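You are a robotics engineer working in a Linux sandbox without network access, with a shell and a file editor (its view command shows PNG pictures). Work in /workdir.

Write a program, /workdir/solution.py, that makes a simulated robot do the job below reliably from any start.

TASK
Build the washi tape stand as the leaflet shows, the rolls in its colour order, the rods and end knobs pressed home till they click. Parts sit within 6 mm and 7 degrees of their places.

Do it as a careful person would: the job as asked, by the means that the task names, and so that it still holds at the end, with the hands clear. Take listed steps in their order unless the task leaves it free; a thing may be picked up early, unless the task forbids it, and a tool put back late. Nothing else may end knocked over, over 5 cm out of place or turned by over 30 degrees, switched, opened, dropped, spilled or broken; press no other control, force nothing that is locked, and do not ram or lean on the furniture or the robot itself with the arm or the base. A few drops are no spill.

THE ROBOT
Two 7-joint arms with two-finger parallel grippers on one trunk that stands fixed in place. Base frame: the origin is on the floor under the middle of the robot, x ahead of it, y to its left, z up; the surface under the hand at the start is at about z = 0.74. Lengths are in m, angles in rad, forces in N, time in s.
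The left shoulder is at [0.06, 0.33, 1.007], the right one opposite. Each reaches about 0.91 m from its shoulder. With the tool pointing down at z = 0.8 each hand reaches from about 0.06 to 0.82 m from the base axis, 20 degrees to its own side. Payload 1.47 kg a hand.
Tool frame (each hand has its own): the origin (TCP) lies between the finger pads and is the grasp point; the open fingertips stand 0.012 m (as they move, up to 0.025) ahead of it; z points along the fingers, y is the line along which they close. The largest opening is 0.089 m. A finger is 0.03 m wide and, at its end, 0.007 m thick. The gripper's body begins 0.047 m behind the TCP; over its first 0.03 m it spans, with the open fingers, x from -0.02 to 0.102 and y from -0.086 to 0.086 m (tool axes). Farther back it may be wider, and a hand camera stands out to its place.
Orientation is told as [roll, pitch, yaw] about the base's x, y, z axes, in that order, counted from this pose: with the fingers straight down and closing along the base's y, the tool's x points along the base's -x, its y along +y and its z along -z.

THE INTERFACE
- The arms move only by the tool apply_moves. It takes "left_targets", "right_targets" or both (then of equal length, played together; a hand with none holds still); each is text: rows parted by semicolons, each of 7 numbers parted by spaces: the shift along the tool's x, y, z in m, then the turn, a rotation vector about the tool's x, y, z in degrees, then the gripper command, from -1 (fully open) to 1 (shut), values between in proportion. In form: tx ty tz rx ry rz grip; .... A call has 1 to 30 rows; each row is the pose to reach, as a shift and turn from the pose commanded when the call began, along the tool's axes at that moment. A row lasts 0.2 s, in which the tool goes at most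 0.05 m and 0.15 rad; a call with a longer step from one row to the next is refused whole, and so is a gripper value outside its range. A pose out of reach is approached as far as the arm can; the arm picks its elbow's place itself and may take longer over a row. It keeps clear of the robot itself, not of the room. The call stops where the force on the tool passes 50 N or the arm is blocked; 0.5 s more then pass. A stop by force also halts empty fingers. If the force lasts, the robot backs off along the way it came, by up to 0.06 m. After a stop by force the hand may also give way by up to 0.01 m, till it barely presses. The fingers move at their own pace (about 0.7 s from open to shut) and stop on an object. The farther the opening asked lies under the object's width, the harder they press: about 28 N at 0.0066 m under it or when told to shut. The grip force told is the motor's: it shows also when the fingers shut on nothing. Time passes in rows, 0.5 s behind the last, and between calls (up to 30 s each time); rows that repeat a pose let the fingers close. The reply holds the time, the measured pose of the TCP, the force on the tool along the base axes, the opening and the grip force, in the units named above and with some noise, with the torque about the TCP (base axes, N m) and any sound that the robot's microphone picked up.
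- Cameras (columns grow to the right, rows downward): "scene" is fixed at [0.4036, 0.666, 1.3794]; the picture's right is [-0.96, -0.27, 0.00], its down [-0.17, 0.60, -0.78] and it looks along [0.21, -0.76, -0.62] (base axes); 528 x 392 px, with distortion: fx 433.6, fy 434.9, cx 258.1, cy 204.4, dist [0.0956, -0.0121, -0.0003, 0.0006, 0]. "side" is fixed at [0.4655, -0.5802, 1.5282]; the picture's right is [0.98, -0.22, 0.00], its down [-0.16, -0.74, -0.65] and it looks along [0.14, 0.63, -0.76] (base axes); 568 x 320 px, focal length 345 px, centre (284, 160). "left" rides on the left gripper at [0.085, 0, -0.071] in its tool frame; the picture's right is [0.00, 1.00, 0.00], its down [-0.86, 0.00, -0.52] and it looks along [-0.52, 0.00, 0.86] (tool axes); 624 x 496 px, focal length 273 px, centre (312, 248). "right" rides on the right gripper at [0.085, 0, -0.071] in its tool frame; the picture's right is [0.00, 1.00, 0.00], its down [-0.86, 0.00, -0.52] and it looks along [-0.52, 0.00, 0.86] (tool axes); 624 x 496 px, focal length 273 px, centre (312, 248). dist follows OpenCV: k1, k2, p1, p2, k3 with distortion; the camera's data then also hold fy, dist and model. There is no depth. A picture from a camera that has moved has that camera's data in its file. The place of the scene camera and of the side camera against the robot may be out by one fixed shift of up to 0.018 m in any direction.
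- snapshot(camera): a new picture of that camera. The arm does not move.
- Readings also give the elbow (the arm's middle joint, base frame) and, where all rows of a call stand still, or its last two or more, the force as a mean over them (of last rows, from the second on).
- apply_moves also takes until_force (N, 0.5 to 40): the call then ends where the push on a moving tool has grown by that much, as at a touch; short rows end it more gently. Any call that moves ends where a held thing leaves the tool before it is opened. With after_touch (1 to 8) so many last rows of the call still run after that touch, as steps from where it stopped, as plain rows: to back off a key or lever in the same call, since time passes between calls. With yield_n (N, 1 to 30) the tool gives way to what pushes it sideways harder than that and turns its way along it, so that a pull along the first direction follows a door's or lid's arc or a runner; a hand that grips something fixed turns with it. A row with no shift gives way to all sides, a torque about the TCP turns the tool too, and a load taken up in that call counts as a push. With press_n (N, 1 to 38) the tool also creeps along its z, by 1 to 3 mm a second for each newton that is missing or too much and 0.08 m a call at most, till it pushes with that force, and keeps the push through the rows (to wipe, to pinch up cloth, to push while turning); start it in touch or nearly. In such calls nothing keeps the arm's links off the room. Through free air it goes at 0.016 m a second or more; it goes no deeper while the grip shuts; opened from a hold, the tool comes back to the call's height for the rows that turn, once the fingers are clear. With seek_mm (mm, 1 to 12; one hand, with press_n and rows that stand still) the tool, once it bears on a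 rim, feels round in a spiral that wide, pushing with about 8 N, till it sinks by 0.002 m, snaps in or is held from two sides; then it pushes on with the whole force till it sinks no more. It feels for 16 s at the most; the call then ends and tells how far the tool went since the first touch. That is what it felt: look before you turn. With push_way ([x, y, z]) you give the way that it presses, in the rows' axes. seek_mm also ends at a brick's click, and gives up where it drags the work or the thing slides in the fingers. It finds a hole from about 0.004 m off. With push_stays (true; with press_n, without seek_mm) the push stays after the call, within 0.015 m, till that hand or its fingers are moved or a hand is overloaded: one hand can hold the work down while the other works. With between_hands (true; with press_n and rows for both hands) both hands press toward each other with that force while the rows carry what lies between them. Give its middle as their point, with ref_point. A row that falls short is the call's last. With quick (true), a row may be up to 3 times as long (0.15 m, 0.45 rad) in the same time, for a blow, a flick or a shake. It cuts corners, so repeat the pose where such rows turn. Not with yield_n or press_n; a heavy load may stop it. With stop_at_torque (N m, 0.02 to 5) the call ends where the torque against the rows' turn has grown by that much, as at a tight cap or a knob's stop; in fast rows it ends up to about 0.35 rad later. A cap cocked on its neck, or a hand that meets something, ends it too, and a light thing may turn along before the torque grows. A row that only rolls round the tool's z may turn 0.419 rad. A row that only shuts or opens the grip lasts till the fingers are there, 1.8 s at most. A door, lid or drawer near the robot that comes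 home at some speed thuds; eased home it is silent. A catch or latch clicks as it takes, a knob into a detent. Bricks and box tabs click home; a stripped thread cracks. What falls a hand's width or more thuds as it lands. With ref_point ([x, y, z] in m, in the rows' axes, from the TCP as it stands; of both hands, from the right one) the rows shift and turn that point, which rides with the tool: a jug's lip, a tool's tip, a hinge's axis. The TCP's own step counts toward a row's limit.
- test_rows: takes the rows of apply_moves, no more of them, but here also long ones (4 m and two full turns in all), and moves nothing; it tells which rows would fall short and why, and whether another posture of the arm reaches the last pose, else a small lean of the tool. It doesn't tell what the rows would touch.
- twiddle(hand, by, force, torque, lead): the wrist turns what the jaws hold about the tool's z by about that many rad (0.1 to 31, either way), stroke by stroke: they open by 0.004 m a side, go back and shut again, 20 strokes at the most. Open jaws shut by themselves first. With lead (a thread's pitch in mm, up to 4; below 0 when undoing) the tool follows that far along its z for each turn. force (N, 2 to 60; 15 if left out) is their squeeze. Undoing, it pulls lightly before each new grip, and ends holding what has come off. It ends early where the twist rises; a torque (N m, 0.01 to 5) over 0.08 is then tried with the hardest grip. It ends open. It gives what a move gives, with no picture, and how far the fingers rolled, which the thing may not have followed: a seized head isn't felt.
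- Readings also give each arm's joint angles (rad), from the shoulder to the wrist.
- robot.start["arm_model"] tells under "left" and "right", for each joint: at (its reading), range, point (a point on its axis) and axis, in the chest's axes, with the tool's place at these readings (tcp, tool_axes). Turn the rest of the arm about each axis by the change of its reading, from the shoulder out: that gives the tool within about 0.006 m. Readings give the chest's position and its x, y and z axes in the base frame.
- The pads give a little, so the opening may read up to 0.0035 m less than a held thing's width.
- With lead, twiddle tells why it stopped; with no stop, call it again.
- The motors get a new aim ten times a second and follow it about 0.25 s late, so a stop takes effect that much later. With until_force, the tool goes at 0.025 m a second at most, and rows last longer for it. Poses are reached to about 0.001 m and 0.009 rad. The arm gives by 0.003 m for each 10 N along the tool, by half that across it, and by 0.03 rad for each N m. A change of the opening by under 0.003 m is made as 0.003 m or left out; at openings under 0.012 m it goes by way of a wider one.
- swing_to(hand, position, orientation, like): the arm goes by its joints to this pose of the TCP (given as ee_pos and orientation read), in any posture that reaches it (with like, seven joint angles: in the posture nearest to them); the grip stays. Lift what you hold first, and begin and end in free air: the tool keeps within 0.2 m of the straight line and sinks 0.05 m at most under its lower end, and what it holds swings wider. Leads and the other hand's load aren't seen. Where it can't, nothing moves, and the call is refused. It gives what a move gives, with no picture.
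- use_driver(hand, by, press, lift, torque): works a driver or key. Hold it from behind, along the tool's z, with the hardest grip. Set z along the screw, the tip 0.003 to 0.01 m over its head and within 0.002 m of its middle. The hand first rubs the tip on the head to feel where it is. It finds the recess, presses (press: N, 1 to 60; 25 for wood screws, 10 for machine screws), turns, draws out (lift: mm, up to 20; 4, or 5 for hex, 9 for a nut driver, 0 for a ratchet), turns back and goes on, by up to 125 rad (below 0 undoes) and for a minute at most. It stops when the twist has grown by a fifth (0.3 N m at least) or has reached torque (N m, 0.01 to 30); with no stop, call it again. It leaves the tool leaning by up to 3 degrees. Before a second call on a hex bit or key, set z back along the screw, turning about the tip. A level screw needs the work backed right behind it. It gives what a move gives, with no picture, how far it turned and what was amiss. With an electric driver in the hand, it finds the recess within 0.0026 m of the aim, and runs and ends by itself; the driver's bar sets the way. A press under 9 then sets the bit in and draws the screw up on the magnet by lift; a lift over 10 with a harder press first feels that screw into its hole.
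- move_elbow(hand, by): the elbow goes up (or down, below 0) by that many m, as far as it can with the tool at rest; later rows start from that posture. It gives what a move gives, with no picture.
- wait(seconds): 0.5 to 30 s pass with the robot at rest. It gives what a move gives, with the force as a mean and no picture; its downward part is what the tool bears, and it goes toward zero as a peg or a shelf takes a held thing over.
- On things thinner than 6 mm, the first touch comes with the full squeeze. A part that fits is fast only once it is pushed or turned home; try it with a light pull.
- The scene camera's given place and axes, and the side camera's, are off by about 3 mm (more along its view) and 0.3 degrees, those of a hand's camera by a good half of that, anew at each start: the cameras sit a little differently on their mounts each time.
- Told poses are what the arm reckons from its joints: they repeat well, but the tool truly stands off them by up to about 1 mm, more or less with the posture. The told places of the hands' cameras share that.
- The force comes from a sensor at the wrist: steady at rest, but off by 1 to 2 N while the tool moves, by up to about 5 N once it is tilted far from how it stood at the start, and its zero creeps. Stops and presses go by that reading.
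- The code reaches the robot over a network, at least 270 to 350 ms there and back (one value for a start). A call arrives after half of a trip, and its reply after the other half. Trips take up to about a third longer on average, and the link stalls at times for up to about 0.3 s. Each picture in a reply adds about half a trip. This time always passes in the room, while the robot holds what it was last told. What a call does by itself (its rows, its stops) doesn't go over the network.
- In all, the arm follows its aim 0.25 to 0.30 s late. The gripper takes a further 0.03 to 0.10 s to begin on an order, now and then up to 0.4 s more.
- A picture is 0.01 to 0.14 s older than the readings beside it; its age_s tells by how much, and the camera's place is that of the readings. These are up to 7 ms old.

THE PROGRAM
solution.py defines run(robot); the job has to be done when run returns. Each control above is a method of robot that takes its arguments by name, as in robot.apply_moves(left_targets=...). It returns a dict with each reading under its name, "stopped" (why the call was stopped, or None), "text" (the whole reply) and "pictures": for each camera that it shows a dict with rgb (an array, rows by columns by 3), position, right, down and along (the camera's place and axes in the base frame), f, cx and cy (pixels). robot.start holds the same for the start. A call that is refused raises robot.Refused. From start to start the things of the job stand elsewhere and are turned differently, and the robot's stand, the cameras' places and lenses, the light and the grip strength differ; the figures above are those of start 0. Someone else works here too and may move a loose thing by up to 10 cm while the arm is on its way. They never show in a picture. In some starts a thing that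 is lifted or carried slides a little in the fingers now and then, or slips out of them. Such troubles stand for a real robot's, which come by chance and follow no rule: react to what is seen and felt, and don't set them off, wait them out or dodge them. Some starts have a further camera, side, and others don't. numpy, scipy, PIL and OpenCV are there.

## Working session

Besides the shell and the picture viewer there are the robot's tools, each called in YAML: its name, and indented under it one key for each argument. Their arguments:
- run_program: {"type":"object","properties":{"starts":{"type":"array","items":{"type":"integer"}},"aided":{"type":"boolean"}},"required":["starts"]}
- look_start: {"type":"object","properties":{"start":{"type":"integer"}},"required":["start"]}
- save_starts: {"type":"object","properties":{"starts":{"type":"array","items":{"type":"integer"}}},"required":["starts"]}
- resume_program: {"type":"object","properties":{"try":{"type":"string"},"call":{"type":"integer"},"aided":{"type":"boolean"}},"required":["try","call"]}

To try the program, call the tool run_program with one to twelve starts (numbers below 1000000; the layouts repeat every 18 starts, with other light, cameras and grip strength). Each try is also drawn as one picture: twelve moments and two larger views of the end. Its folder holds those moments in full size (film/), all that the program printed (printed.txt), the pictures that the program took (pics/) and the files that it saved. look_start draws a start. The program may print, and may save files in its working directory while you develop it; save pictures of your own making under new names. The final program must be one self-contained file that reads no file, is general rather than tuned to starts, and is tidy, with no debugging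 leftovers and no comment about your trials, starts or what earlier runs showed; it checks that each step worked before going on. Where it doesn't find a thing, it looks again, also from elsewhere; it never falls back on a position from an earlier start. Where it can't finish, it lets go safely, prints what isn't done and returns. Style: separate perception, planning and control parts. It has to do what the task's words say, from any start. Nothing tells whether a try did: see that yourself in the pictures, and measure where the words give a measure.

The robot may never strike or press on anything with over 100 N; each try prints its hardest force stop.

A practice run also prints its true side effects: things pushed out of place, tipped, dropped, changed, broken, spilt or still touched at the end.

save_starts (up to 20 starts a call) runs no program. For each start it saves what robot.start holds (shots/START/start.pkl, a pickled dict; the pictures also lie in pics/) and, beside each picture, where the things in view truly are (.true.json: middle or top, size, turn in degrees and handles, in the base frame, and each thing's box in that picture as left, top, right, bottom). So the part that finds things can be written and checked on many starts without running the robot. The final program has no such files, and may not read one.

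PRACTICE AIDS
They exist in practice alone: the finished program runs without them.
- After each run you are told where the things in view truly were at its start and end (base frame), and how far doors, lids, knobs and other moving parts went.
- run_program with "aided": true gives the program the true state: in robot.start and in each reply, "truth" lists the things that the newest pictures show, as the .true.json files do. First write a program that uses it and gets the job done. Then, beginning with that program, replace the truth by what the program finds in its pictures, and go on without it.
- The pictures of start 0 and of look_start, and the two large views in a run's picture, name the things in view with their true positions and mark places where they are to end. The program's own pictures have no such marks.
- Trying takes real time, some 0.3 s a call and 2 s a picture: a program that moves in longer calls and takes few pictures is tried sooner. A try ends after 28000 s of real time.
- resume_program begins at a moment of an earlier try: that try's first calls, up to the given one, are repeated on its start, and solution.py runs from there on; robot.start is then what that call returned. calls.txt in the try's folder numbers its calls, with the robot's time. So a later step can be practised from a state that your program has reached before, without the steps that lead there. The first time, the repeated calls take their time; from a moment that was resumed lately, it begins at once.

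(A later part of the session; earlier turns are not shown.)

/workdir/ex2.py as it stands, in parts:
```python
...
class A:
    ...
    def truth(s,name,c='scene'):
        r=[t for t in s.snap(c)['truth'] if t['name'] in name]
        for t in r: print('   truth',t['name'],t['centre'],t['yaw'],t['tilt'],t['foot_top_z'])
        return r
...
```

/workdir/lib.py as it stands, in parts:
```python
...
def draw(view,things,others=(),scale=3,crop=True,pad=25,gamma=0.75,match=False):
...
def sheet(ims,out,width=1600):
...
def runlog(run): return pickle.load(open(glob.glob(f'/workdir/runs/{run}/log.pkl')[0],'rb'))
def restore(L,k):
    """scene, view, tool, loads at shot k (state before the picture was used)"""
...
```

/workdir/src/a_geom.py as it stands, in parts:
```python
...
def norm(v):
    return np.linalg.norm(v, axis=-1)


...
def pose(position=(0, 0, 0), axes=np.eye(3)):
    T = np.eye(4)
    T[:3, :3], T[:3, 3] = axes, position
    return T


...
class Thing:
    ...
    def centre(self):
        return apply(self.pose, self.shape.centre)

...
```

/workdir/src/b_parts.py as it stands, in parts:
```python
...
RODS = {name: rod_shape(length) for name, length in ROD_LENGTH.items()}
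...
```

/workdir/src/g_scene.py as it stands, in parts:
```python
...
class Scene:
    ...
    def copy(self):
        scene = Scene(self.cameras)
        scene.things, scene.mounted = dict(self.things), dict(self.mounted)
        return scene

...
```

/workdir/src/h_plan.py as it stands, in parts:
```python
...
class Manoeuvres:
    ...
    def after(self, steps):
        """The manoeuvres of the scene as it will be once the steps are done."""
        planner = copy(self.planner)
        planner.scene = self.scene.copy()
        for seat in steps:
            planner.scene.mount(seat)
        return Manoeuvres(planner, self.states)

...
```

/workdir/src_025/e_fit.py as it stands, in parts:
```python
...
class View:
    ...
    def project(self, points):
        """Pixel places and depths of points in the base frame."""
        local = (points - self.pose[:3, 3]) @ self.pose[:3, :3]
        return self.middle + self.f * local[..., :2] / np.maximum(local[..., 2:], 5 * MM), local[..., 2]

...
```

run_program:
  starts: [40,41,43,45,48,51]
  aided: true

```text
start 40: the program ran to its end; ended at 504 s after 263 calls; force stops 0; side effects: none; picture: runs/026_start40/film.png
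truly, at the start (base frame, m): upright middle [0.548, 0.029, 0.757], turned 110.0 degrees; washi roll middle [0.669, -0.321, 0.747], turned 21.0 degrees; washi roll middle [0.63, 0.185, 0.756], turned 50.0 degrees; washi roll middle [0.751, -0.329, 0.747], turned 59.0 degrees; washi roll middle [0.781, -0.085, 0.756], turned 112.0 degrees; washi roll middle [0.747, -0.159, 0.756], turned -133.0 degrees; washi roll middle [0.611, 0.296, 0.756], turned -47.0 degrees; washi roll middle [0.661, -0.164, 0.756], turned -36.0 degrees; washi roll middle [0.565, -0.107, 0.756], turned 111.0 degrees; washi roll middle [0.569, -0.292, 0.753], turned -18.0 degrees; long rod middle [0.73, 0.3, 0.809], turned 90.0 degrees; end knob middle [0.545, 0.28, 0.757], turned 90.0 degrees; short rod middle [0.491, 0.219, 0.761], turned 71.0 degrees; end knob middle [0.528, 0.158, 0.757], turned -91.0 degrees; project board middle [0.64, 0.05, 0.752], turned -90.0 degrees; stand base middle [0.7, 0.05, 0.764], turned -90.0 degrees
truly, at the end (base frame, m): upright middle [0.699, 0.098, 0.832], turned 91.0 degrees; washi roll middle [0.669, -0.321, 0.747], turned 21.0 degrees; washi roll middle [0.699, 0.053, 0.88], turned 162.0 degrees; washi roll middle [0.751, -0.329, 0.747], turned 59.0 degrees; washi roll middle [0.781, -0.085, 0.756], turned 112.0 degrees; washi roll middle [0.747, -0.159, 0.756], turned -133.0 degrees; washi roll middle [0.611, 0.296, 0.756], turned -47.0 degrees; washi roll middle [0.661, -0.164, 0.756], turned -36.0 degrees; washi roll middle [0.565, -0.107, 0.756], turned 111.0 degrees; washi roll middle [0.569, -0.293, 0.753], turned -18.0 degrees; long rod middle [0.73, 0.3, 0.809], turned 90.0 degrees; end knob middle [0.699, 0.034, 0.88], turned -180.0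 degrees; short rod middle [0.699, 0.067, 0.881], turned 177.0 degrees; end knob middle [0.528, 0.158, 0.757], turned -91.0 degrees
drops ['short rod', 'orange', 'first knob'] steps ['upright', 'short rod', 'orange', 'first knob']
OK upright 108
short rod: the short rod slipped out of the fingers
OK short rod 234
orange: the orange slipped out of the fingers
OK orange 337
first knob: the first knob slipped out of the fingers
OK first knob 492
The stand is built.
calls 263 shots 35 time 504.2 cpu 73

start 41: the program ran to its end; ended at 344 s after 130 calls; force stops 0; side effects: none; picture: runs/026_start41/film.png
truly, at the start (base frame, m): upright middle [0.498, 0.014, 0.757], turned 100.0 degrees; washi roll middle [0.662, -0.294, 0.753], turned 178.0 degrees; washi roll middle [0.565, 0.182, 0.756], turned -93.0 degrees; washi roll middle [0.543, -0.352, 0.747], turned -31.0 degrees; washi roll middle [0.633, 0.175, 0.756], turned 1.0 degrees; washi roll middle [0.463, -0.288, 0.754], turned 73.0 degrees; washi roll middle [0.511, 0.291, 0.756], turned -89.0 degrees; washi roll middle [0.668, -0.156, 0.756], turned 44.0 degrees; washi roll middle [0.583, -0.152, 0.756], turned -139.0 degrees; washi roll middle [0.409, -0.074, 0.756], turned -108.0 degrees; long rod middle [0.63, 0.3, 0.809], turned 90.0 degrees; end knob middle [0.45, 0.237, 0.757], turned -55.0 degrees; short rod middle [0.378, 0.086, 0.758], turned -147.0 degrees; end knob middle [0.46, 0.171, 0.757], turned 65.0 degrees; project board middle [0.54, 0.05, 0.752], turned -90.0 degrees; stand base middle [0.6, 0.05, 0.764], turned -90.0 degrees
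truly, at the end (base frame, m): upright middle [0.394, -0.126, 0.757], turned -31.0 degrees; washi roll middle [0.662, -0.294, 0.753], turned 178.0 degrees; washi roll middle [0.565, 0.182, 0.756], turned -93.0 degrees; washi roll middle [0.543, -0.352, 0.747], turned -31.0 degrees; washi roll middle [0.633, 0.175, 0.756], turned 1.0 degrees; washi roll middle [0.463, -0.288, 0.754], turned 73.0 degrees; washi roll middle [0.511, 0.291, 0.756], turned -89.0 degrees; washi roll middle [0.668, -0.156, 0.756], turned 44.0 degrees; washi roll middle [0.583, -0.152, 0.756], turned -139.0 degrees; washi roll middle [0.409, -0.073, 0.756], turned -108.0 degrees; long rod middle [0.63, 0.3, 0.809], turned 90.0 degrees; end knob middle [0.45, 0.237, 0.757], turned -55.0 degrees; short rod middle [0.343, 0.032, 0.752], turned 62.0 degrees; end knob middle [0.46, 0.171, 0.757], turned 65.0 degrees
drops ['upright', 'long rod', 'red', 'second knob'] steps ['upright', 'long rod', 'red', 'second knob']
upright: the upright slipped out of the fingers
upright: the fingers met something on their way down
GAVE UP the upright was not found
Stopped: the upright was not found. Not done: upright, long rod, red, second knob.
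calls 130 shots 31 time 343.5 cpu 139

start 43: the program ran to its end; ended at 457 s after 233 calls; force stops 0; side effects: none; picture: runs/026_start43/film.png
truly, at the start (base frame, m): upright middle [0.405, 0.001, 0.757], turned -90.0 degrees; washi roll middle [0.53, -0.367, 0.747], turned 66.0 degrees; washi roll middle [0.479, 0.116, 0.756], turned 1.0 degrees; washi roll middle [0.533, -0.269, 0.756], turned 50.0 degrees; washi roll middle [0.58, -0.135, 0.756], turned 90.0 degrees; washi roll middle [0.399, -0.124, 0.756], turned -3.0 degrees; washi roll middle [0.504, 0.189, 0.756], turned 165.0 degrees; washi roll middle [0.644, -0.256, 0.755], turned -46.0 degrees; washi roll middle [0.421, -0.342, 0.753], turned 116.0 degrees; washi roll middle [0.327, -0.11, 0.753], turned -161.0 degrees; long rod middle [0.58, 0.25, 0.809], turned 90.0 degrees; end knob middle [0.418, 0.225, 0.757], turned -133.0 degrees; short rod middle [0.342, 0.168, 0.761], turned -47.0 degrees; end knob middle [0.404, 0.134, 0.757], turned -105.0 degrees; project board middle [0.49, 0.0, 0.752], turned -90.0 degrees; stand base middle [0.55, 0.0, 0.764], turned -90.0 degrees
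truly, at the end (base frame, m): upright middle [0.547, 0.048, 0.832], turned 90.0 degrees; washi roll middle [0.53, -0.367, 0.747], turned 66.0 degrees; washi roll middle [0.554, 0.044, 0.93], turned -179.0 degrees; washi roll middle [0.533, -0.269, 0.756], turned 50.0 degrees; washi roll middle [0.58, -0.135, 0.756], turned 90.0 degrees; washi roll middle [0.399, -0.124, 0.756], turned -3.0 degrees; washi roll middle [0.504, 0.189, 0.756], turned 165.0 degrees; washi roll middle [0.645, -0.256, 0.755], turned -46.0 degrees; washi roll middle [0.421, -0.343, 0.753], turned 116.0 degrees; washi roll middle [0.327, -0.11, 0.753], turned -161.0 degrees; long rod middle [0.58, 0.25, 0.809], turned 90.0 degrees; end knob middle [0.547, -0.017, 0.88], turned -179.0 degrees; short rod middle [0.547, 0.017, 0.881], turned -180.0 degrees; end knob middle [0.404, 0.134, 0.757], turned -105.0 degrees; dabber middle [0.595, -0.555, 0.774], turned 90.0 degrees
drops ['short rod', 'orange', 'first knob'] steps ['upright', 'short rod', 'orange', 'first knob']
OK upright 103
short rod: the short rod slipped out of the fingers
OK short rod 198
orange: the orange slipped out of the fingers
GAVE UP the orange was not found
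first knob: the first knob slipped out of the fingers
OK first knob 446
The stand is built.
calls 233 shots 38 time 456.6 cpu 68

start 45: the program ran to its end; ended at 551 s after 145 calls; force stops 0; side effects: none; picture: runs/026_start45/film.png
truly, at the start (base frame, m): upright middle [0.293, 0.06, 0.757], turned -170.0 degrees; washi roll middle [0.394, -0.282, 0.747], turned -92.0 degrees; washi roll middle [0.414, 0.256, 0.756], turned -105.0 degrees; washi roll middle [0.423, -0.21, 0.756], turned 106.0 degrees; washi roll middle [0.376, -0.114, 0.756], turned -110.0 degrees; washi roll middle [0.261, 0.16, 0.756], turned 22.0 degrees; washi roll middle [0.42, 0.327, 0.756], turned 62.0 degrees; washi roll middle [0.266, -0.188, 0.756], turned 15.0 degrees; washi roll middle [0.3, -0.063, 0.756], turned -16.0 degrees; washi roll middle [0.342, -0.213, 0.756], turned -104.0 degrees; long rod middle [0.48, 0.35, 0.809], turned 90.0 degrees; end knob middle [0.317, 0.355, 0.757], turned 65.0 degrees; short rod middle [0.305, 0.282, 0.761], turned -10.0 degrees; end knob middle [0.297, 0.23, 0.757], turned 74.0 degrees; leaflet middle [0.678, 0.152, 0.873], turned -88.0 degrees; stand base middle [0.45, 0.1, 0.764], turned -90.0 degrees
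truly, at the end (base frame, m): upright middle [0.392, 0.301, 0.768], turned -53.0 degrees; washi roll middle [0.394, -0.282, 0.747], turned -92.0 degrees; washi roll middle [0.414, 0.257, 0.756], turned -104.0 degrees; washi roll middle [0.423, -0.21, 0.756], turned 106.0 degrees; washi roll middle [0.376, -0.114, 0.756], turned -110.0 degrees; washi roll middle [0.261, 0.16, 0.756], turned 22.0 degrees; washi roll middle [0.432, 0.337, 0.756], turned 66.0 degrees; washi roll middle [0.266, -0.188, 0.756], turned 15.0 degrees; washi roll middle [0.3, -0.063, 0.756], turned -16.0 degrees; washi roll middle [0.342, -0.213, 0.756], turned -104.0 degrees; long rod middle [0.499, -0.121, 0.761], turned 150.0 degrees; end knob middle [0.309, 0.358, 0.757], turned 67.0 degrees; short rod middle [0.281, 0.04, 0.761], turned 60.0 degrees; end knob middle [0.297, 0.23, 0.757], turned 74.0 degrees; dabber middle [0.495, -0.455, 0.774], turned 90.0 degrees; paint middle [0.57, -0.505, 0.765], turned -90.0 degrees
drops ['upright', 'long rod', 'purple', 'second knob'] steps ['upright', 'long rod', 'purple', 'second knob']
upright: the upright slipped out of the fingers
upright: there is no room for the fingers round it
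upright: there is no room for the fingers round it
upright: there is no room for the fingers round it
upright: there is no room for the fingers round it
upright: there is no room for the fingers round it
upright: there is no room for the fingers round it
upright: there is no room for the fingers round it
upright: there is no room for the fingers round it
upright: there is no room for the fingers round it
GAVE UP the upright could not be put in its place
Stopped: the upright could not be put in its place. Not done: upright, long rod, purple, second knob.
calls 145 shots 30 time 551.2 cpu 398

start 48: the program ran to its end; ended at 609 s after 292 calls; force stops 0; side effects: none; picture: runs/026_start48/film.png
truly, at the start (base frame, m): upright middle [0.305, 0.001, 0.757], turned -90.0 degrees; washi roll middle [0.476, -0.344, 0.753], turned 149.0 degrees; washi roll middle [0.536, 0.112, 0.756], turned 94.0 degrees; washi roll middle [0.374, -0.284, 0.756], turned -152.0 degrees; washi roll middle [0.297, -0.135, 0.756], turned -139.0 degrees; washi roll middle [0.513, -0.129, 0.756], turned 45.0 degrees; washi roll middle [0.418, 0.233, 0.756], turned 105.0 degrees; washi roll middle [0.443, -0.218, 0.756], turned 7.0 degrees; washi roll middle [0.231, -0.248, 0.754], turned -52.0 degrees; washi roll middle [0.429, -0.126, 0.756], turned 115.0 degrees; long rod middle [0.48, 0.25, 0.809], turned 90.0 degrees; end knob middle [0.295, 0.23, 0.757], turned 90.0 degrees; short rod middle [0.53, 0.199, 0.761], turned -90.0 degrees; end knob middle [0.295, 0.155, 0.757], turned 90.0 degrees; stand base middle [0.45, 0.0, 0.764], turned -90.0 degrees; project board middle [0.39, 0.0, 0.752], turned -90.0 degrees
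truly, at the end (base frame, m): upright middle [0.449, 0.046, 0.832], turned 90.0 degrees; washi roll middle [0.476, -0.344, 0.753], turned 149.0 degrees; washi roll middle [0.536, 0.112, 0.756], turned 94.0 degrees; washi roll middle [0.374, -0.284, 0.756], turned -152.0 degrees; washi roll middle [0.297, -0.135, 0.756], turned -139.0 degrees; washi roll middle [0.513, -0.129, 0.756], turned 45.0 degrees; washi roll middle [0.562, -0.042, 0.762], turned -1.0 degrees; washi roll middle [0.443, -0.218, 0.756], turned 7.0 degrees; washi roll middle [0.231, -0.248, 0.754], turned -52.0 degrees; washi roll middle [0.429, -0.126, 0.756], turned 114.0 degrees; long rod middle [0.48, 0.25, 0.809], turned 90.0 degrees; end knob middle [0.449, -0.018, 0.88], turned 0.0 degrees; short rod middle [0.449, 0.015, 0.881], turned -176.0 degrees; end knob middle [0.295, 0.155, 0.757], turned 90.0 degrees; dabber middle [0.495, -0.555, 0.774], turned 90.0 degrees; paint middle [0.57, -0.605, 0.765], turned -90.0 degrees
drops ['purple', 'first knob'] steps ['upright', 'short rod', 'purple', 'first knob']
OK upright 107
OK short rod 300
purple: the purple slipped out of the fingers
GAVE UP the purple was not found
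first knob: the first knob slipped out of the fingers
OK first knob 600
The stand is built.
calls 292 shots 44 time 608.5 cpu 119

start 51: the program ran to its end; ended at 582 s after 278 calls; force stops 0; side effects: none; picture: runs/026_start51/film.png
truly, at the start (base frame, m): upright middle [0.355, 0.074, 0.757], turned -91.0 degrees; washi roll middle [0.465, -0.165, 0.756], turned 144.0 degrees; washi roll middle [0.43, 0.285, 0.756], turned 50.0 degrees; washi roll middle [0.559, -0.231, 0.747], turned 151.0 degrees; washi roll middle [0.416, -0.083, 0.756], turned 33.0 degrees; washi roll middle [0.28, 0.303, 0.754], turned 34.0 degrees; washi roll middle [0.449, 0.401, 0.756], turned -167.0 degrees; washi roll middle [0.575, -0.092, 0.756], turned 35.0 degrees; washi roll middle [0.295, 0.21, 0.756], turned 86.0 degrees; washi roll middle [0.345, -0.062, 0.756], turned -167.0 degrees; long rod middle [0.53, 0.4, 0.809], turned 90.0 degrees; end knob middle [0.345, 0.38, 0.757], turned 90.0 degrees; short rod middle [0.57, 0.456, 0.761], turned -60.0 degrees; end knob middle [0.345, 0.305, 0.757], turned 90.0 degrees; stand base middle [0.5, 0.15, 0.764], turned -90.0 degrees; project board middle [0.44, 0.15, 0.752], turned -90.0 degrees
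truly, at the end (base frame, m): upright middle [0.501, 0.201, 0.832], turned 90.0 degrees; washi roll middle [0.465, -0.165, 0.756], turned 144.0 degrees; washi roll middle [0.43, 0.285, 0.756], turned 50.0 degrees; washi roll middle [0.559, -0.231, 0.747], turned 151.0 degrees; washi roll middle [0.501, 0.111, 0.814], turned -5.0 degrees; washi roll middle [0.254, 0.3, 0.747], turned 32.0 degrees; washi roll middle [0.449, 0.401, 0.756], turned -167.0 degrees; washi roll middle [0.575, -0.092, 0.756], turned 35.0 degrees; washi roll middle [0.295, 0.21, 0.756], turned 86.0 degrees; washi roll middle [0.345, -0.062, 0.756], turned -167.0 degrees; long rod middle [0.501, 0.148, 0.815], turned 0.0 degrees; end knob middle [0.345, 0.38, 0.757], turned 90.0 degrees; short rod middle [0.57, 0.454, 0.761], turned -94.0 degrees; end knob middle [0.501, 0.092, 0.814], turned 180.0 degrees; dabber middle [0.545, -0.405, 0.774], turned 90.0 degrees
drops ['upright', 'long rod', 'green', 'second knob'] steps ['upright', 'long rod', 'green', 'second knob']
upright: the upright slipped out of the fingers
OK upright 202
long rod: the long rod slipped out of the fingers
OK long rod 357
green: the green slipped out of the fingers
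OK green 446
second knob: the second knob slipped out of the fingers
OK second knob 571
The stand is built.
calls 278 shots 40 time 581.8 cpu 85
```

```bash
cd /workdir; for s in 40 41 43 45 48 51; do echo "#### $s"; grep -E "@@|!!|relay|search|clear_round|-> find|lay_down|-> take|sweep|shot" runs/026_start$s/log.txt | sed -n '/@@/,$p' | cut -c1-130 | awk '/shot/{printf "[%s%s]",$2,substr($3,1,1); next}{print}' | head -48; done
```

```text
#### 40
@@ DROP short rod [543.6 27.1 802.2] base [700.1 50.2 764.5]
!!  Dropped('the short rod slipped out of the fingers')
search short rod
[13r][14r]  -> find short rod True [0.66] [570.2 12.7 761.0]
[15r]  -> find short rod True [1.10] [569.5 12.7 761.0] moved[-0.6 0.0 -0.0]
  -> find teal True [0.69] [565.0 -107.2 756.5] moved[-0.3 0.0 -0.0]
  -> take right short rod True cost 4.3 open 38 cpu0.6
[16l][17r][18r][19r][20r]  -> find orange True [0.83] [630.4 185.0 756.5] moved[0.0 0.4 0.0]
  -> take right orange True cost 3.6 open 58 cpu0.5
@@ DROP orange [675.9 81.8 982.2] base [700.6 50.3 764.5]
!!  Dropped('the orange slipped out of the fingers')
search orange
[21r][22r]  -> find orange True [0.70] [576.9 57.9 756.5]
[23r]  -> find orange True [0.82] [576.7 57.9 756.5] moved[-0.1 -0.0 -0.0]
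  -> take right orange True cost 3.1 open 58 cpu0.6
[24l][25r][26r][27r]  -> find first knob True [0.74] [545.2 280.0 757.0] moved[-0.2 0.3 -0.0]
  -> take right first knob True cost 3.3 open 48 cpu1.2
@@ DROP first knob [701.4 -0.9 908.2] base [701.1 50.5 764.5]
!!  Dropped('the first knob slipped out of the fingers')
search first knob
[28r][29r]  -> find first knob True [0.57] [698.9 28.8 788.0]
relay first knob
[30r]  -> find first knob True [0.68] [698.6 28.7 788.0] moved[-0.3 -0.1 -0.0]
  -> take right first knob True cost 4.1 open 39 cpu0.5
lay_down right
[31r][32r]  -> find first knob True [0.80] [529.9 -190.7 757.0] moved[0.5 -0.2 -0.9]
  -> find black True [0.88] [569.4 -293.3 750.4] moved[-0.8 3.3 -1.1]
  -> take right first knob True cost 2.7 open 48 cpu0.3
[33l][34r]#### 41
@@ DROP upright [482.0 55.0 864.2] base [599.6 50.2 764.5]
!!  Dropped('the upright slipped out of the fingers')
search upright
[9r][10r]  -> find upright True [0.70] [442.3 24.6 757.0]
  -> find short rod True [0.89] [350.5 64.7 752.0] moved[-21.7 -19.9 -5.3]
relay upright
[11r]  -> find upright True [0.52] [441.3 25.3 757.0] moved[-1.0 0.7 -0.0]
  -> find short rod True [0.45 0.60] [350.4 64.4 752.0] moved[-0.2 -0.4 0.0]
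!!  Setback('the fingers met something on their way down')
relay upright
[12r]  -> find upright True [0.58] [471.5 -28.8 757.0] moved[30.3 -54.1 -0.0]
  -> find short rod True [1.01] [344.2 31.6 752.0] moved[-6.1 -32.8 -0.0]
  -> take right upright False cost 1.5 open 64 cpu1.1
[13r]  -> find upright True [0.99] [471.3 -29.1 757.0] moved[-0.2 -0.3 -0.0]
  -> take right upright False cost 3.6 open 64 cpu0.7
relay upright
[14r]  -> find upright True [0.99] [471.3 -29.1 757.0] moved[0.0 -0.0 -0.0]
  -> take right upright True cost 2.1 open 64 cpu0.7
lay_down right
[15r][16r]  -> find upright False [0.02 0.01] 
  -> take right upright False cost 2.8 open 64 cpu2.9
search upright
[17r][18r]sweep
[19l][20l][21r][22r]sweep 1.2217304763960306
[23l][24l][25r][26r]sweep -1.2217304763960306
[27l][28l][29r][30r]!!  GiveUp('the upright was not found')
@@ GAVE UP the upright was not found
#### 43
@@ DROP short rod [465.8 39.7 912.6] base [549.8 0.4 764.5]
!!  Dropped('the short rod slipped out of the fingers')
search short rod
[12r][13r]  -> find short rod True [0.81] [422.1 -38.9 761.0]
[14r]  -> find short rod True [1.07] [421.6 -38.5 761.0] moved[-0.5 0.4 0.0]
  -> take right short rod True cost 2.9 open 38 cpu0.6
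[15l][16r][17r]  -> find orange True [0.86] [478.6 115.9 756.5] moved[0.0 -1.4 -0.0]
  -> take right orange True cost 3.3 open 58 cpu1.4
@@ DROP orange [529.1 49.3 1007.5] base [549.3 1.1 764.5]
!!  Dropped('the orange slipped out of the fingers')
search orange
[18r][19r]sweep
[20l][21l][22r][23r]sweep 1.2217304763960306
[24l][25l][26r][27r]sweep -1.2217304763960306
[28l][29l][30r][31r]!!  GiveUp('the orange was not found')
@@ GAVE UP the orange was not found
[32r]  -> find first knob True [0.79] [417.6 224.6 757.0] moved[-0.9 -0.6 -0.0]
  -> take right first knob True cost 3.2 open 48 cpu1.0
@@ DROP first knob [439.1 109.4 831.3] base [549.3 1.1 764.5]
!!  Dropped('the first knob slipped out of the fingers')
search first knob
[33r][34r]  -> find first knob True [0.87] [435.1 109.5 757.0]
[35r]  -> find first knob True [0.82] [435.9 109.0 757.0] moved[0.7 -0.4 -0.0]
  -> take right first knob True cost 3.7 open 48 cpu0.3
[36l][37r]#### 45
@@ DROP upright [407.8 171.0 901.4] base [450.4 100.3 764.5]
!!  Dropped('the upright slipped out of the fingers')
search upright
[9l][10l]  -> find upright True [0.83] [391.4 302.2 768.2]
  -> find purple True [0.70] [432.4 337.5 756.5] moved[12.5 10.2 0.0]
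  -> find short rod True [0.86] [306.7 289.6 761.0] moved[1.3 7.4 0.0]
relay upright
clear_round upright
relay orange
relay purple
[11l]  -> find purple False [0.00 0.00] 
  -> take left purple False cost 3.3 open 49 cpu0.4
relay upright
clear_round upright
relay orange
relay short rod
[12l]  -> find short rod True [0.81] [305.5 289.5 761.0] moved[-1.2 -0.1 0.0]
  -> take left short rod True cost 1.9 open 38 cpu0.9
lay_down left
[13l]relay upright
clear_round upright
relay orange
relay long rod
[14l]  -> find long rod True [0.76] [479.9 351.1 812.4] moved[-0.4 0.9 4.0]
  -> take left long rod False cost 1.5 open 38 cpu0.5
relay upright
clear_round upright
relay orange
relay long rod
[15l]  -> find long rod True [0.59] [480.6 347.1 808.4] moved[0.7 -4.0 -4.0]
  -> take left long rod False cost 1.6 open 38 cpu0.4
relay upright
clear_round upright
relay orange
relay long rod
[16l]  -> find long rod True [0.59] [480.4 347.7 808.4] moved[-0.2 0.7 0.0]
  -> take left long rod True cost 1.6 open 38 cpu0.4
lay_down left
[17l]relay upright
clear_round upright
relay orange
!!  Setback('there is no room for the fingers round it')
relay upright
clear_round upright
relay orange
!!  Setback('there is no room for the fingers round it')
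sweep
[18l][19l][20r][21r]  -> find orange True [0.59 0.00] [414.1 257.2 756.5] moved[0.2 0.7 -0.0]
#### 48
@@ DROP purple [463.2 -15.2 957.0] base [449.2 0.2 764.5]
!!  Dropped('the purple slipped out of the fingers')
search purple
[22r][23r]sweep
[24l][25l][26r][27r]sweep 1.2217304763960306
[28l][29l][30r][31r]sweep -1.2217304763960306
[32l][33l][34r][35r]!!  GiveUp('the purple was not found')
@@ GAVE UP the purple was not found
[36r]  -> find first knob True [0.93] [294.5 229.0 757.0] moved[-0.5 -0.6 0.0]
  -> take right first knob True cost 3.3 open 48 cpu0.5
@@ DROP first knob [451.8 18.3 986.4] base [449.2 0.2 764.5]
!!  Dropped('the first knob slipped out of the fingers')
search first knob
[37r][38r]  -> find first knob True [0.82] [560.7 -105.3 748.0]
  -> find second knob True [0.00 0.59] [580.6 -477.1 748.0] moved[285.9 -632.0 -9.0]
[39r]  -> find first knob True [0.68] [563.0 -106.3 751.5] moved[2.3 -1.0 3.5]
  -> take right first knob False cost 6.5 open 48 cpu2.0
relay first knob
[40l]  -> find first knob True [0.65] [563.1 -107.3 748.0] moved[0.1 -1.0 -3.5]
  -> take left first knob False cost 4.8 open 48 cpu1.8
[41r]  -> find first knob True [0.82] [560.7 -106.0 748.0] moved[-2.4 1.2 -0.0]
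  -> take right first knob True cost 6.1 open 48 cpu0.3
[42l][43r]#### 51
@@ DROP upright [362.1 243.7 942.9] base [500.1 150.3 764.5]
!!  Dropped('the upright slipped out of the fingers')
search upright
[9l][10l]  -> find upright True [0.97] [296.9 328.7 756.4]
  -> find blue True [0.86] [254.2 299.0 747.5] moved[-25.9 -4.1 -5.4]
relay upright
[11r]  -> find upright True [1.23] [296.5 329.3 757.0] moved[-0.5 0.6 0.6]
  -> take right upright True cost 3.1 open 64 cpu1.0
lay_down right
[12r][13r]  -> find upright True [1.21] [328.3 71.8 757.0] moved[-0.8 1.9 -0.9]
  -> take right upright True cost 3.2 open 64 cpu0.8
[14r][15r][16r]  -> find long rod True [1.15] [529.4 400.4 809.7] moved[-1.4 0.1 1.4]
  -> find short rod True [0.66 0.66] [570.3 454.4 761.0] moved[0.6 0.2 0.0]
  -> take right long rod True cost 4.0 open 38 cpu4.4
@@ DROP long rod [500.2 116.5 828.6] base [500.2 151.2 764.5]
!!  Dropped('the long rod slipped out of the fingers')
search long rod
[17r][18r]  -> find long rod True [0.90] [224.9 97.9 752.0]
[19r]  -> find long rod True [0.49 0.56] [217.8 44.6 752.0] moved[-7.0 -53.3 -0.0]
  -> take right long rod False cost 2.6 open 38 cpu1.1
[20r]  -> find long rod False [0.42 0.39] 
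  -> take right long rod False cost 3.5 open 38 cpu0.9
search long rod
[21r][22r]  -> find long rod True [0.58] [453.4 156.8 792.0]
[23r]  -> find long rod True [0.31 0.89] [492.1 118.8 792.0] moved[38.7 -38.0 0.0]
  -> take right long rod False cost 3.1 open 38 cpu1.3
[24r]  -> find long rod True [0.98] [492.1 118.6 792.0] moved[-0.0 -0.2 0.0]
  -> take right long rod True cost 2.5 open 38 cpu0.3
[25l][26r][27r]  -> find green True [0.93] [416.3 -82.9 756.5] moved[0.2 -0.9 0.0]
  -> take right green True cost 3.1 open 58 cpu0.5
@@ DROP green [439.0 -1.4 824.5] base [500.0 150.7 764.5]
!!  Dropped('the green slipped out of the fingers')
search green
[28r][29r]  -> find green True [0.83] [426.5 -6.0 756.5]
  -> find teal True [0.79] [295.1 209.8 756.5] moved[0.5 -0.6 0.0]
[30r]  -> find green True [0.93] [426.1 -6.4 756.5] moved[-0.3 -0.4 -0.0]
  -> take right green True cost 2.7 open 58 cpu0.3
[31l][32r][33r][34r]  -> find second knob True [0.81] [353.7 309.6 757.0] moved[1.1 0.2 -0.0]
  -> take right second knob True cost 3.6 open 48 cpu1.3
@@ DROP second knob [378.5 272.8 971.1] base [500.3 152.6 764.5]
!!  Dropped('the second knob slipped out of the fingers')
search second knob
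[35l][36l]  -> find second knob True [0.84] [346.5 263.8 757.0]
[37r]  -> find second knob True [0.83] [346.4 264.1 757.0] moved[-0.2 0.3 -0.0]
  -> find blue True [0.94] [253.8 299.5 747.5] moved[-0.5 0.2 -0.0]
  -> take right second knob True cost 3.6 open 48 cpu1.0
[38l][39r]
```

```bash
cd /workdir; cat > dv.py <<'E'
"""dv.py RUN name shot.. : crops round the believed (after) and true place of a part"""
from lib import *
L=runlog(sys.argv[1]); name=sys.argv[2]; ims=[]; args=dict(a.split('=') for a in sys.argv[3:] if '=' in a); R=float(args.get('r',0.13)); S=int(args.get('s',400))
for k in [int(a) for a in sys.argv[3:] if '=' not in a]:
    sc,view,H,shot=restore(L,k); after=restore(L,min(k+1,len(L['shots'])-1))[0]
    t=after.things.get(name) or sc.things.get(name)
    key={'first knob':'end knob','second knob':'end knob'}.get(name,name if name in ('upright',*RODS) else 'washi roll')
    c=np.array(eval(args['c'])) if 'c' in args else (t.centre if t else None)
    tr=[x for x in (L['shots'][k]['truth'] or []) if x['name']==key]
    if c is None and tr: c=np.array(tr[0]['centre'])
    tr=sorted(tr,key=lambda x:norm(np.array(x['centre'])-c))[:1]
    print(k,shot.hand,t and (t.centre.round(3),t.pose[2,:3].round(2)),[(x['centre'],x.get('tilt'),x.get('yaw'),x.get('foot_top_z')) for x in tr])
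    if c is None: continue
    p,d=view.project(c); r=R*273/d; sc_=S/2/r
    im=draw(view,[t] if t and args.get('raw')!='1' else [],list(after.things.values()),scale=sc_,crop=False)
    im=cv2.copyMakeBorder(im,S,S,S,S,0); x,y=(p*sc_).astype(int)+S
    im=im[max(y-S//2,0):y+S//2,max(x-S//2,0):x+S//2].copy()
    if im.size: cv2.putText(im,str(k),(5,20),0,0.7,(0,255,0),2); ims.append(im)
sheet(ims,'v/a.png',1600)
E
OMP_NUM_THREADS=1 python3 dv.py 026_start41 upright 9 10 11 12 13 16 17 21; sed -n '/shot 11 right/,/shot 16 right/p' runs/026_start41/log.txt | cut -c1-170
```

```text
9 right None [([0.439, 0.026, 0.764], 162, 139.0, [0.749, 0.78])]
10 right (array([0.442, 0.025, 0.757]), array([0., 1., 0.])) [([0.439, 0.026, 0.764], 162, 139.0, [0.749, 0.78])]
11 right (array([0.441, 0.025, 0.757]), array([0., 1., 0.])) [([0.439, 0.026, 0.764], 162, 139.0, [0.749, 0.78])]
12 right (array([ 0.472, -0.029,  0.757]), array([-0., -1., -0.])) [([0.47, -0.028, 0.757], 180, 139.0, [0.749, 0.765])]
13 right (array([ 0.471, -0.029,  0.757]), array([ 0.,  1., -0.])) [([0.47, -0.028, 0.757], 180, 139.0, [0.749, 0.765])]
16 right (array([ 0.47 , -0.17 ,  0.827]), array([0., 0., 1.])) [([0.471, -0.17, 0.825], 90, 146.0, [0.749, 0.901])]
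17 right None [([0.471, -0.17, 0.825], 90, 146.0, [0.749, 0.901])]
21 right None [([0.471, -0.17, 0.825], 90, 146.0, [0.749, 0.901])]
   shot 11 right
  -> find upright True [0.52] [441.3 25.3 757.0] moved[-1.0 0.7 -0.0]
  -> find short rod True [0.45 0.60] [350.4 64.4 752.0] moved[-0.2 -0.4 0.0]
   50 120s apply R[450.6 18.1 789.5] e[0.0 0.0 0.0] o64.4 F[-0.5 -0.4 0.7]  stopped in row 16 (right hand): TOUCH 
   51 122s apply R[472.2 -2.4 838.5] e[-0.1 -1.2 -0.2] o64.4 F[0.0 -0.2 -0.4]   
!!  Setback('the fingers met something on their way down')
regroup upright
== MOUNT upright after call 51
make_room
fetch upright
relay upright
take right upright
   52 128s apply R[472.3 -2.5 838.5] e[-0.0 -1.3 -0.2] o64.4 F[-0.1 -0.4 -0.4]   
   53 129s swing R[471.8 -1.5 838.5] e[-0.5 -0.3 -0.2] o64.4 F[-0.6 -0.4 -0.3] q[0.47 0.48 0.02 1.80 0.53 1.12 -2.24] dq0.01  
   shot 12 right
  -> find upright True [0.58] [471.5 -28.8 757.0] moved[30.3 -54.1 -0.0]
  -> find short rod True [1.01] [344.2 31.6 752.0] moved[-6.1 -32.8 -0.0]
  -> take right upright False cost 1.5 open 64 cpu1.1
take right upright
   56 133s apply R[473.0 -1.0 838.4] e[0.7 0.2 -0.3] o64.4 F[-0.2 -0.1 -0.4]   
   57 134s swing R[501.9 -55.4 838.3] e[-0.5 0.2 -0.4] o64.4 F[-0.5 0.3 0.0] q[0.38 0.50 -0.01 1.77 0.50 1.18 -2.33] dq0.01  
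   shot 13 right
  -> find upright True [0.99] [471.3 -29.1 757.0] moved[-0.2 -0.3 -0.0]
  -> take right upright False cost 3.6 open 64 cpu0.7
relay upright
take right upright
   60 142s apply R[502.4 -55.6 838.5] e[-0.0 -0.0 -0.2] o64.4 F[0.0 -0.1 0.2]   
   61 143s swing R[502.4 -55.6 838.5] e[0.2 0.3 -0.2] o64.4 F[0.0 -0.2 0.1] q[0.38 0.50 -0.01 1.77 0.50 1.18 -2.33] dq0.00  
   shot 14 right
  -> find upright True [0.99] [471.3 -29.1 757.0] moved[0.0 -0.0 -0.0]
   64 149s apply R[475.5 -33.2 777.7] e[-0.3 -0.2 -0.3] o64.4 F[-0.4 -0.4 -0.2]   
   65 151s apply R[475.8 -33.3 778.1] e[0.0 -0.3 0.1] o50.2 F[0.0 -0.2 -0.2]   
   66 153s apply R[476.1 -33.0 837.6] e[0.3 -0.0 -0.4] o50.2 F[-0.2 0.1 -1.1]   
  -> take right upright True cost 2.1 open 64 cpu0.7
lay_down right
   shot 15 right
  -> load upright tries 1 best 0.97 d[-0.1 -0.1 1.5] t[0.2 0.1 -0.1]
   69 158s swing R[480.3 -117.4 856.5] e[-0.1 -0.1 -0.1] o50.2 F[-0.3 -0.1 -1.2] q[0.16 0.45 0.01 1.86 0.65 1.36 -0.82] dq0.01  
   70 161s swing R[481.7 -189.2 893.4] e[0.2 0.4 -0.3] o50.2 F[-0.2 -0.5 -0.8] q[-0.06 0.45 -0.03 1.87 0.80 1.60 0.63] dq0.01  
   71 165s apply R[481.5 -189.1 832.5] e[0.0 0.5 0.3] o50.2 F[-0.6 -0.6 0.6]   
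release right
   72 166s apply R[481.4 -189.2 832.5] e[-0.1 0.4 0.3] o62.4 F[-0.3 -0.5 0.0]   
   73 168s apply R[511.8 -242.3 867.2] e[-0.3 -0.3 0.1] o62.4 F[-0.2 -0.7 0.0]   
take right upright
   74 170s apply R[511.8 -242.3 867.2] e[-0.3 -0.3 0.1] o62.4 F[-0.2 -0.7 0.1]   
  -> route right 3 pieces cpu1.5
   75 173s swing R[525.7 -288.7 967.9] e[-0.1 -0.1 0.7] o62.4 F[0.0 0.0 -0.2] q[0.22 0.18 -0.06 1.80 -0.15 1.40 -0.24] dq0.02  
   76 175s swing R[506.9 -44.5 1064.6] e[0.2 -0.4 -0.6] o62.4 F[-0.5 0.3 -0.7] q[0.77 0.06 0.07 1.84 -0.74 1.24 -0.69] dq0.08  
   77 176s swing R[434.7 -109.2 889.1] e[-0.5 0.3 -0.6] o62.4 F[-0.5 0.3 -0.5] q[0.93 0.19 -0.06 2.15 -0.77 1.24 -0.80] dq0.04  
   shot 16 right
```

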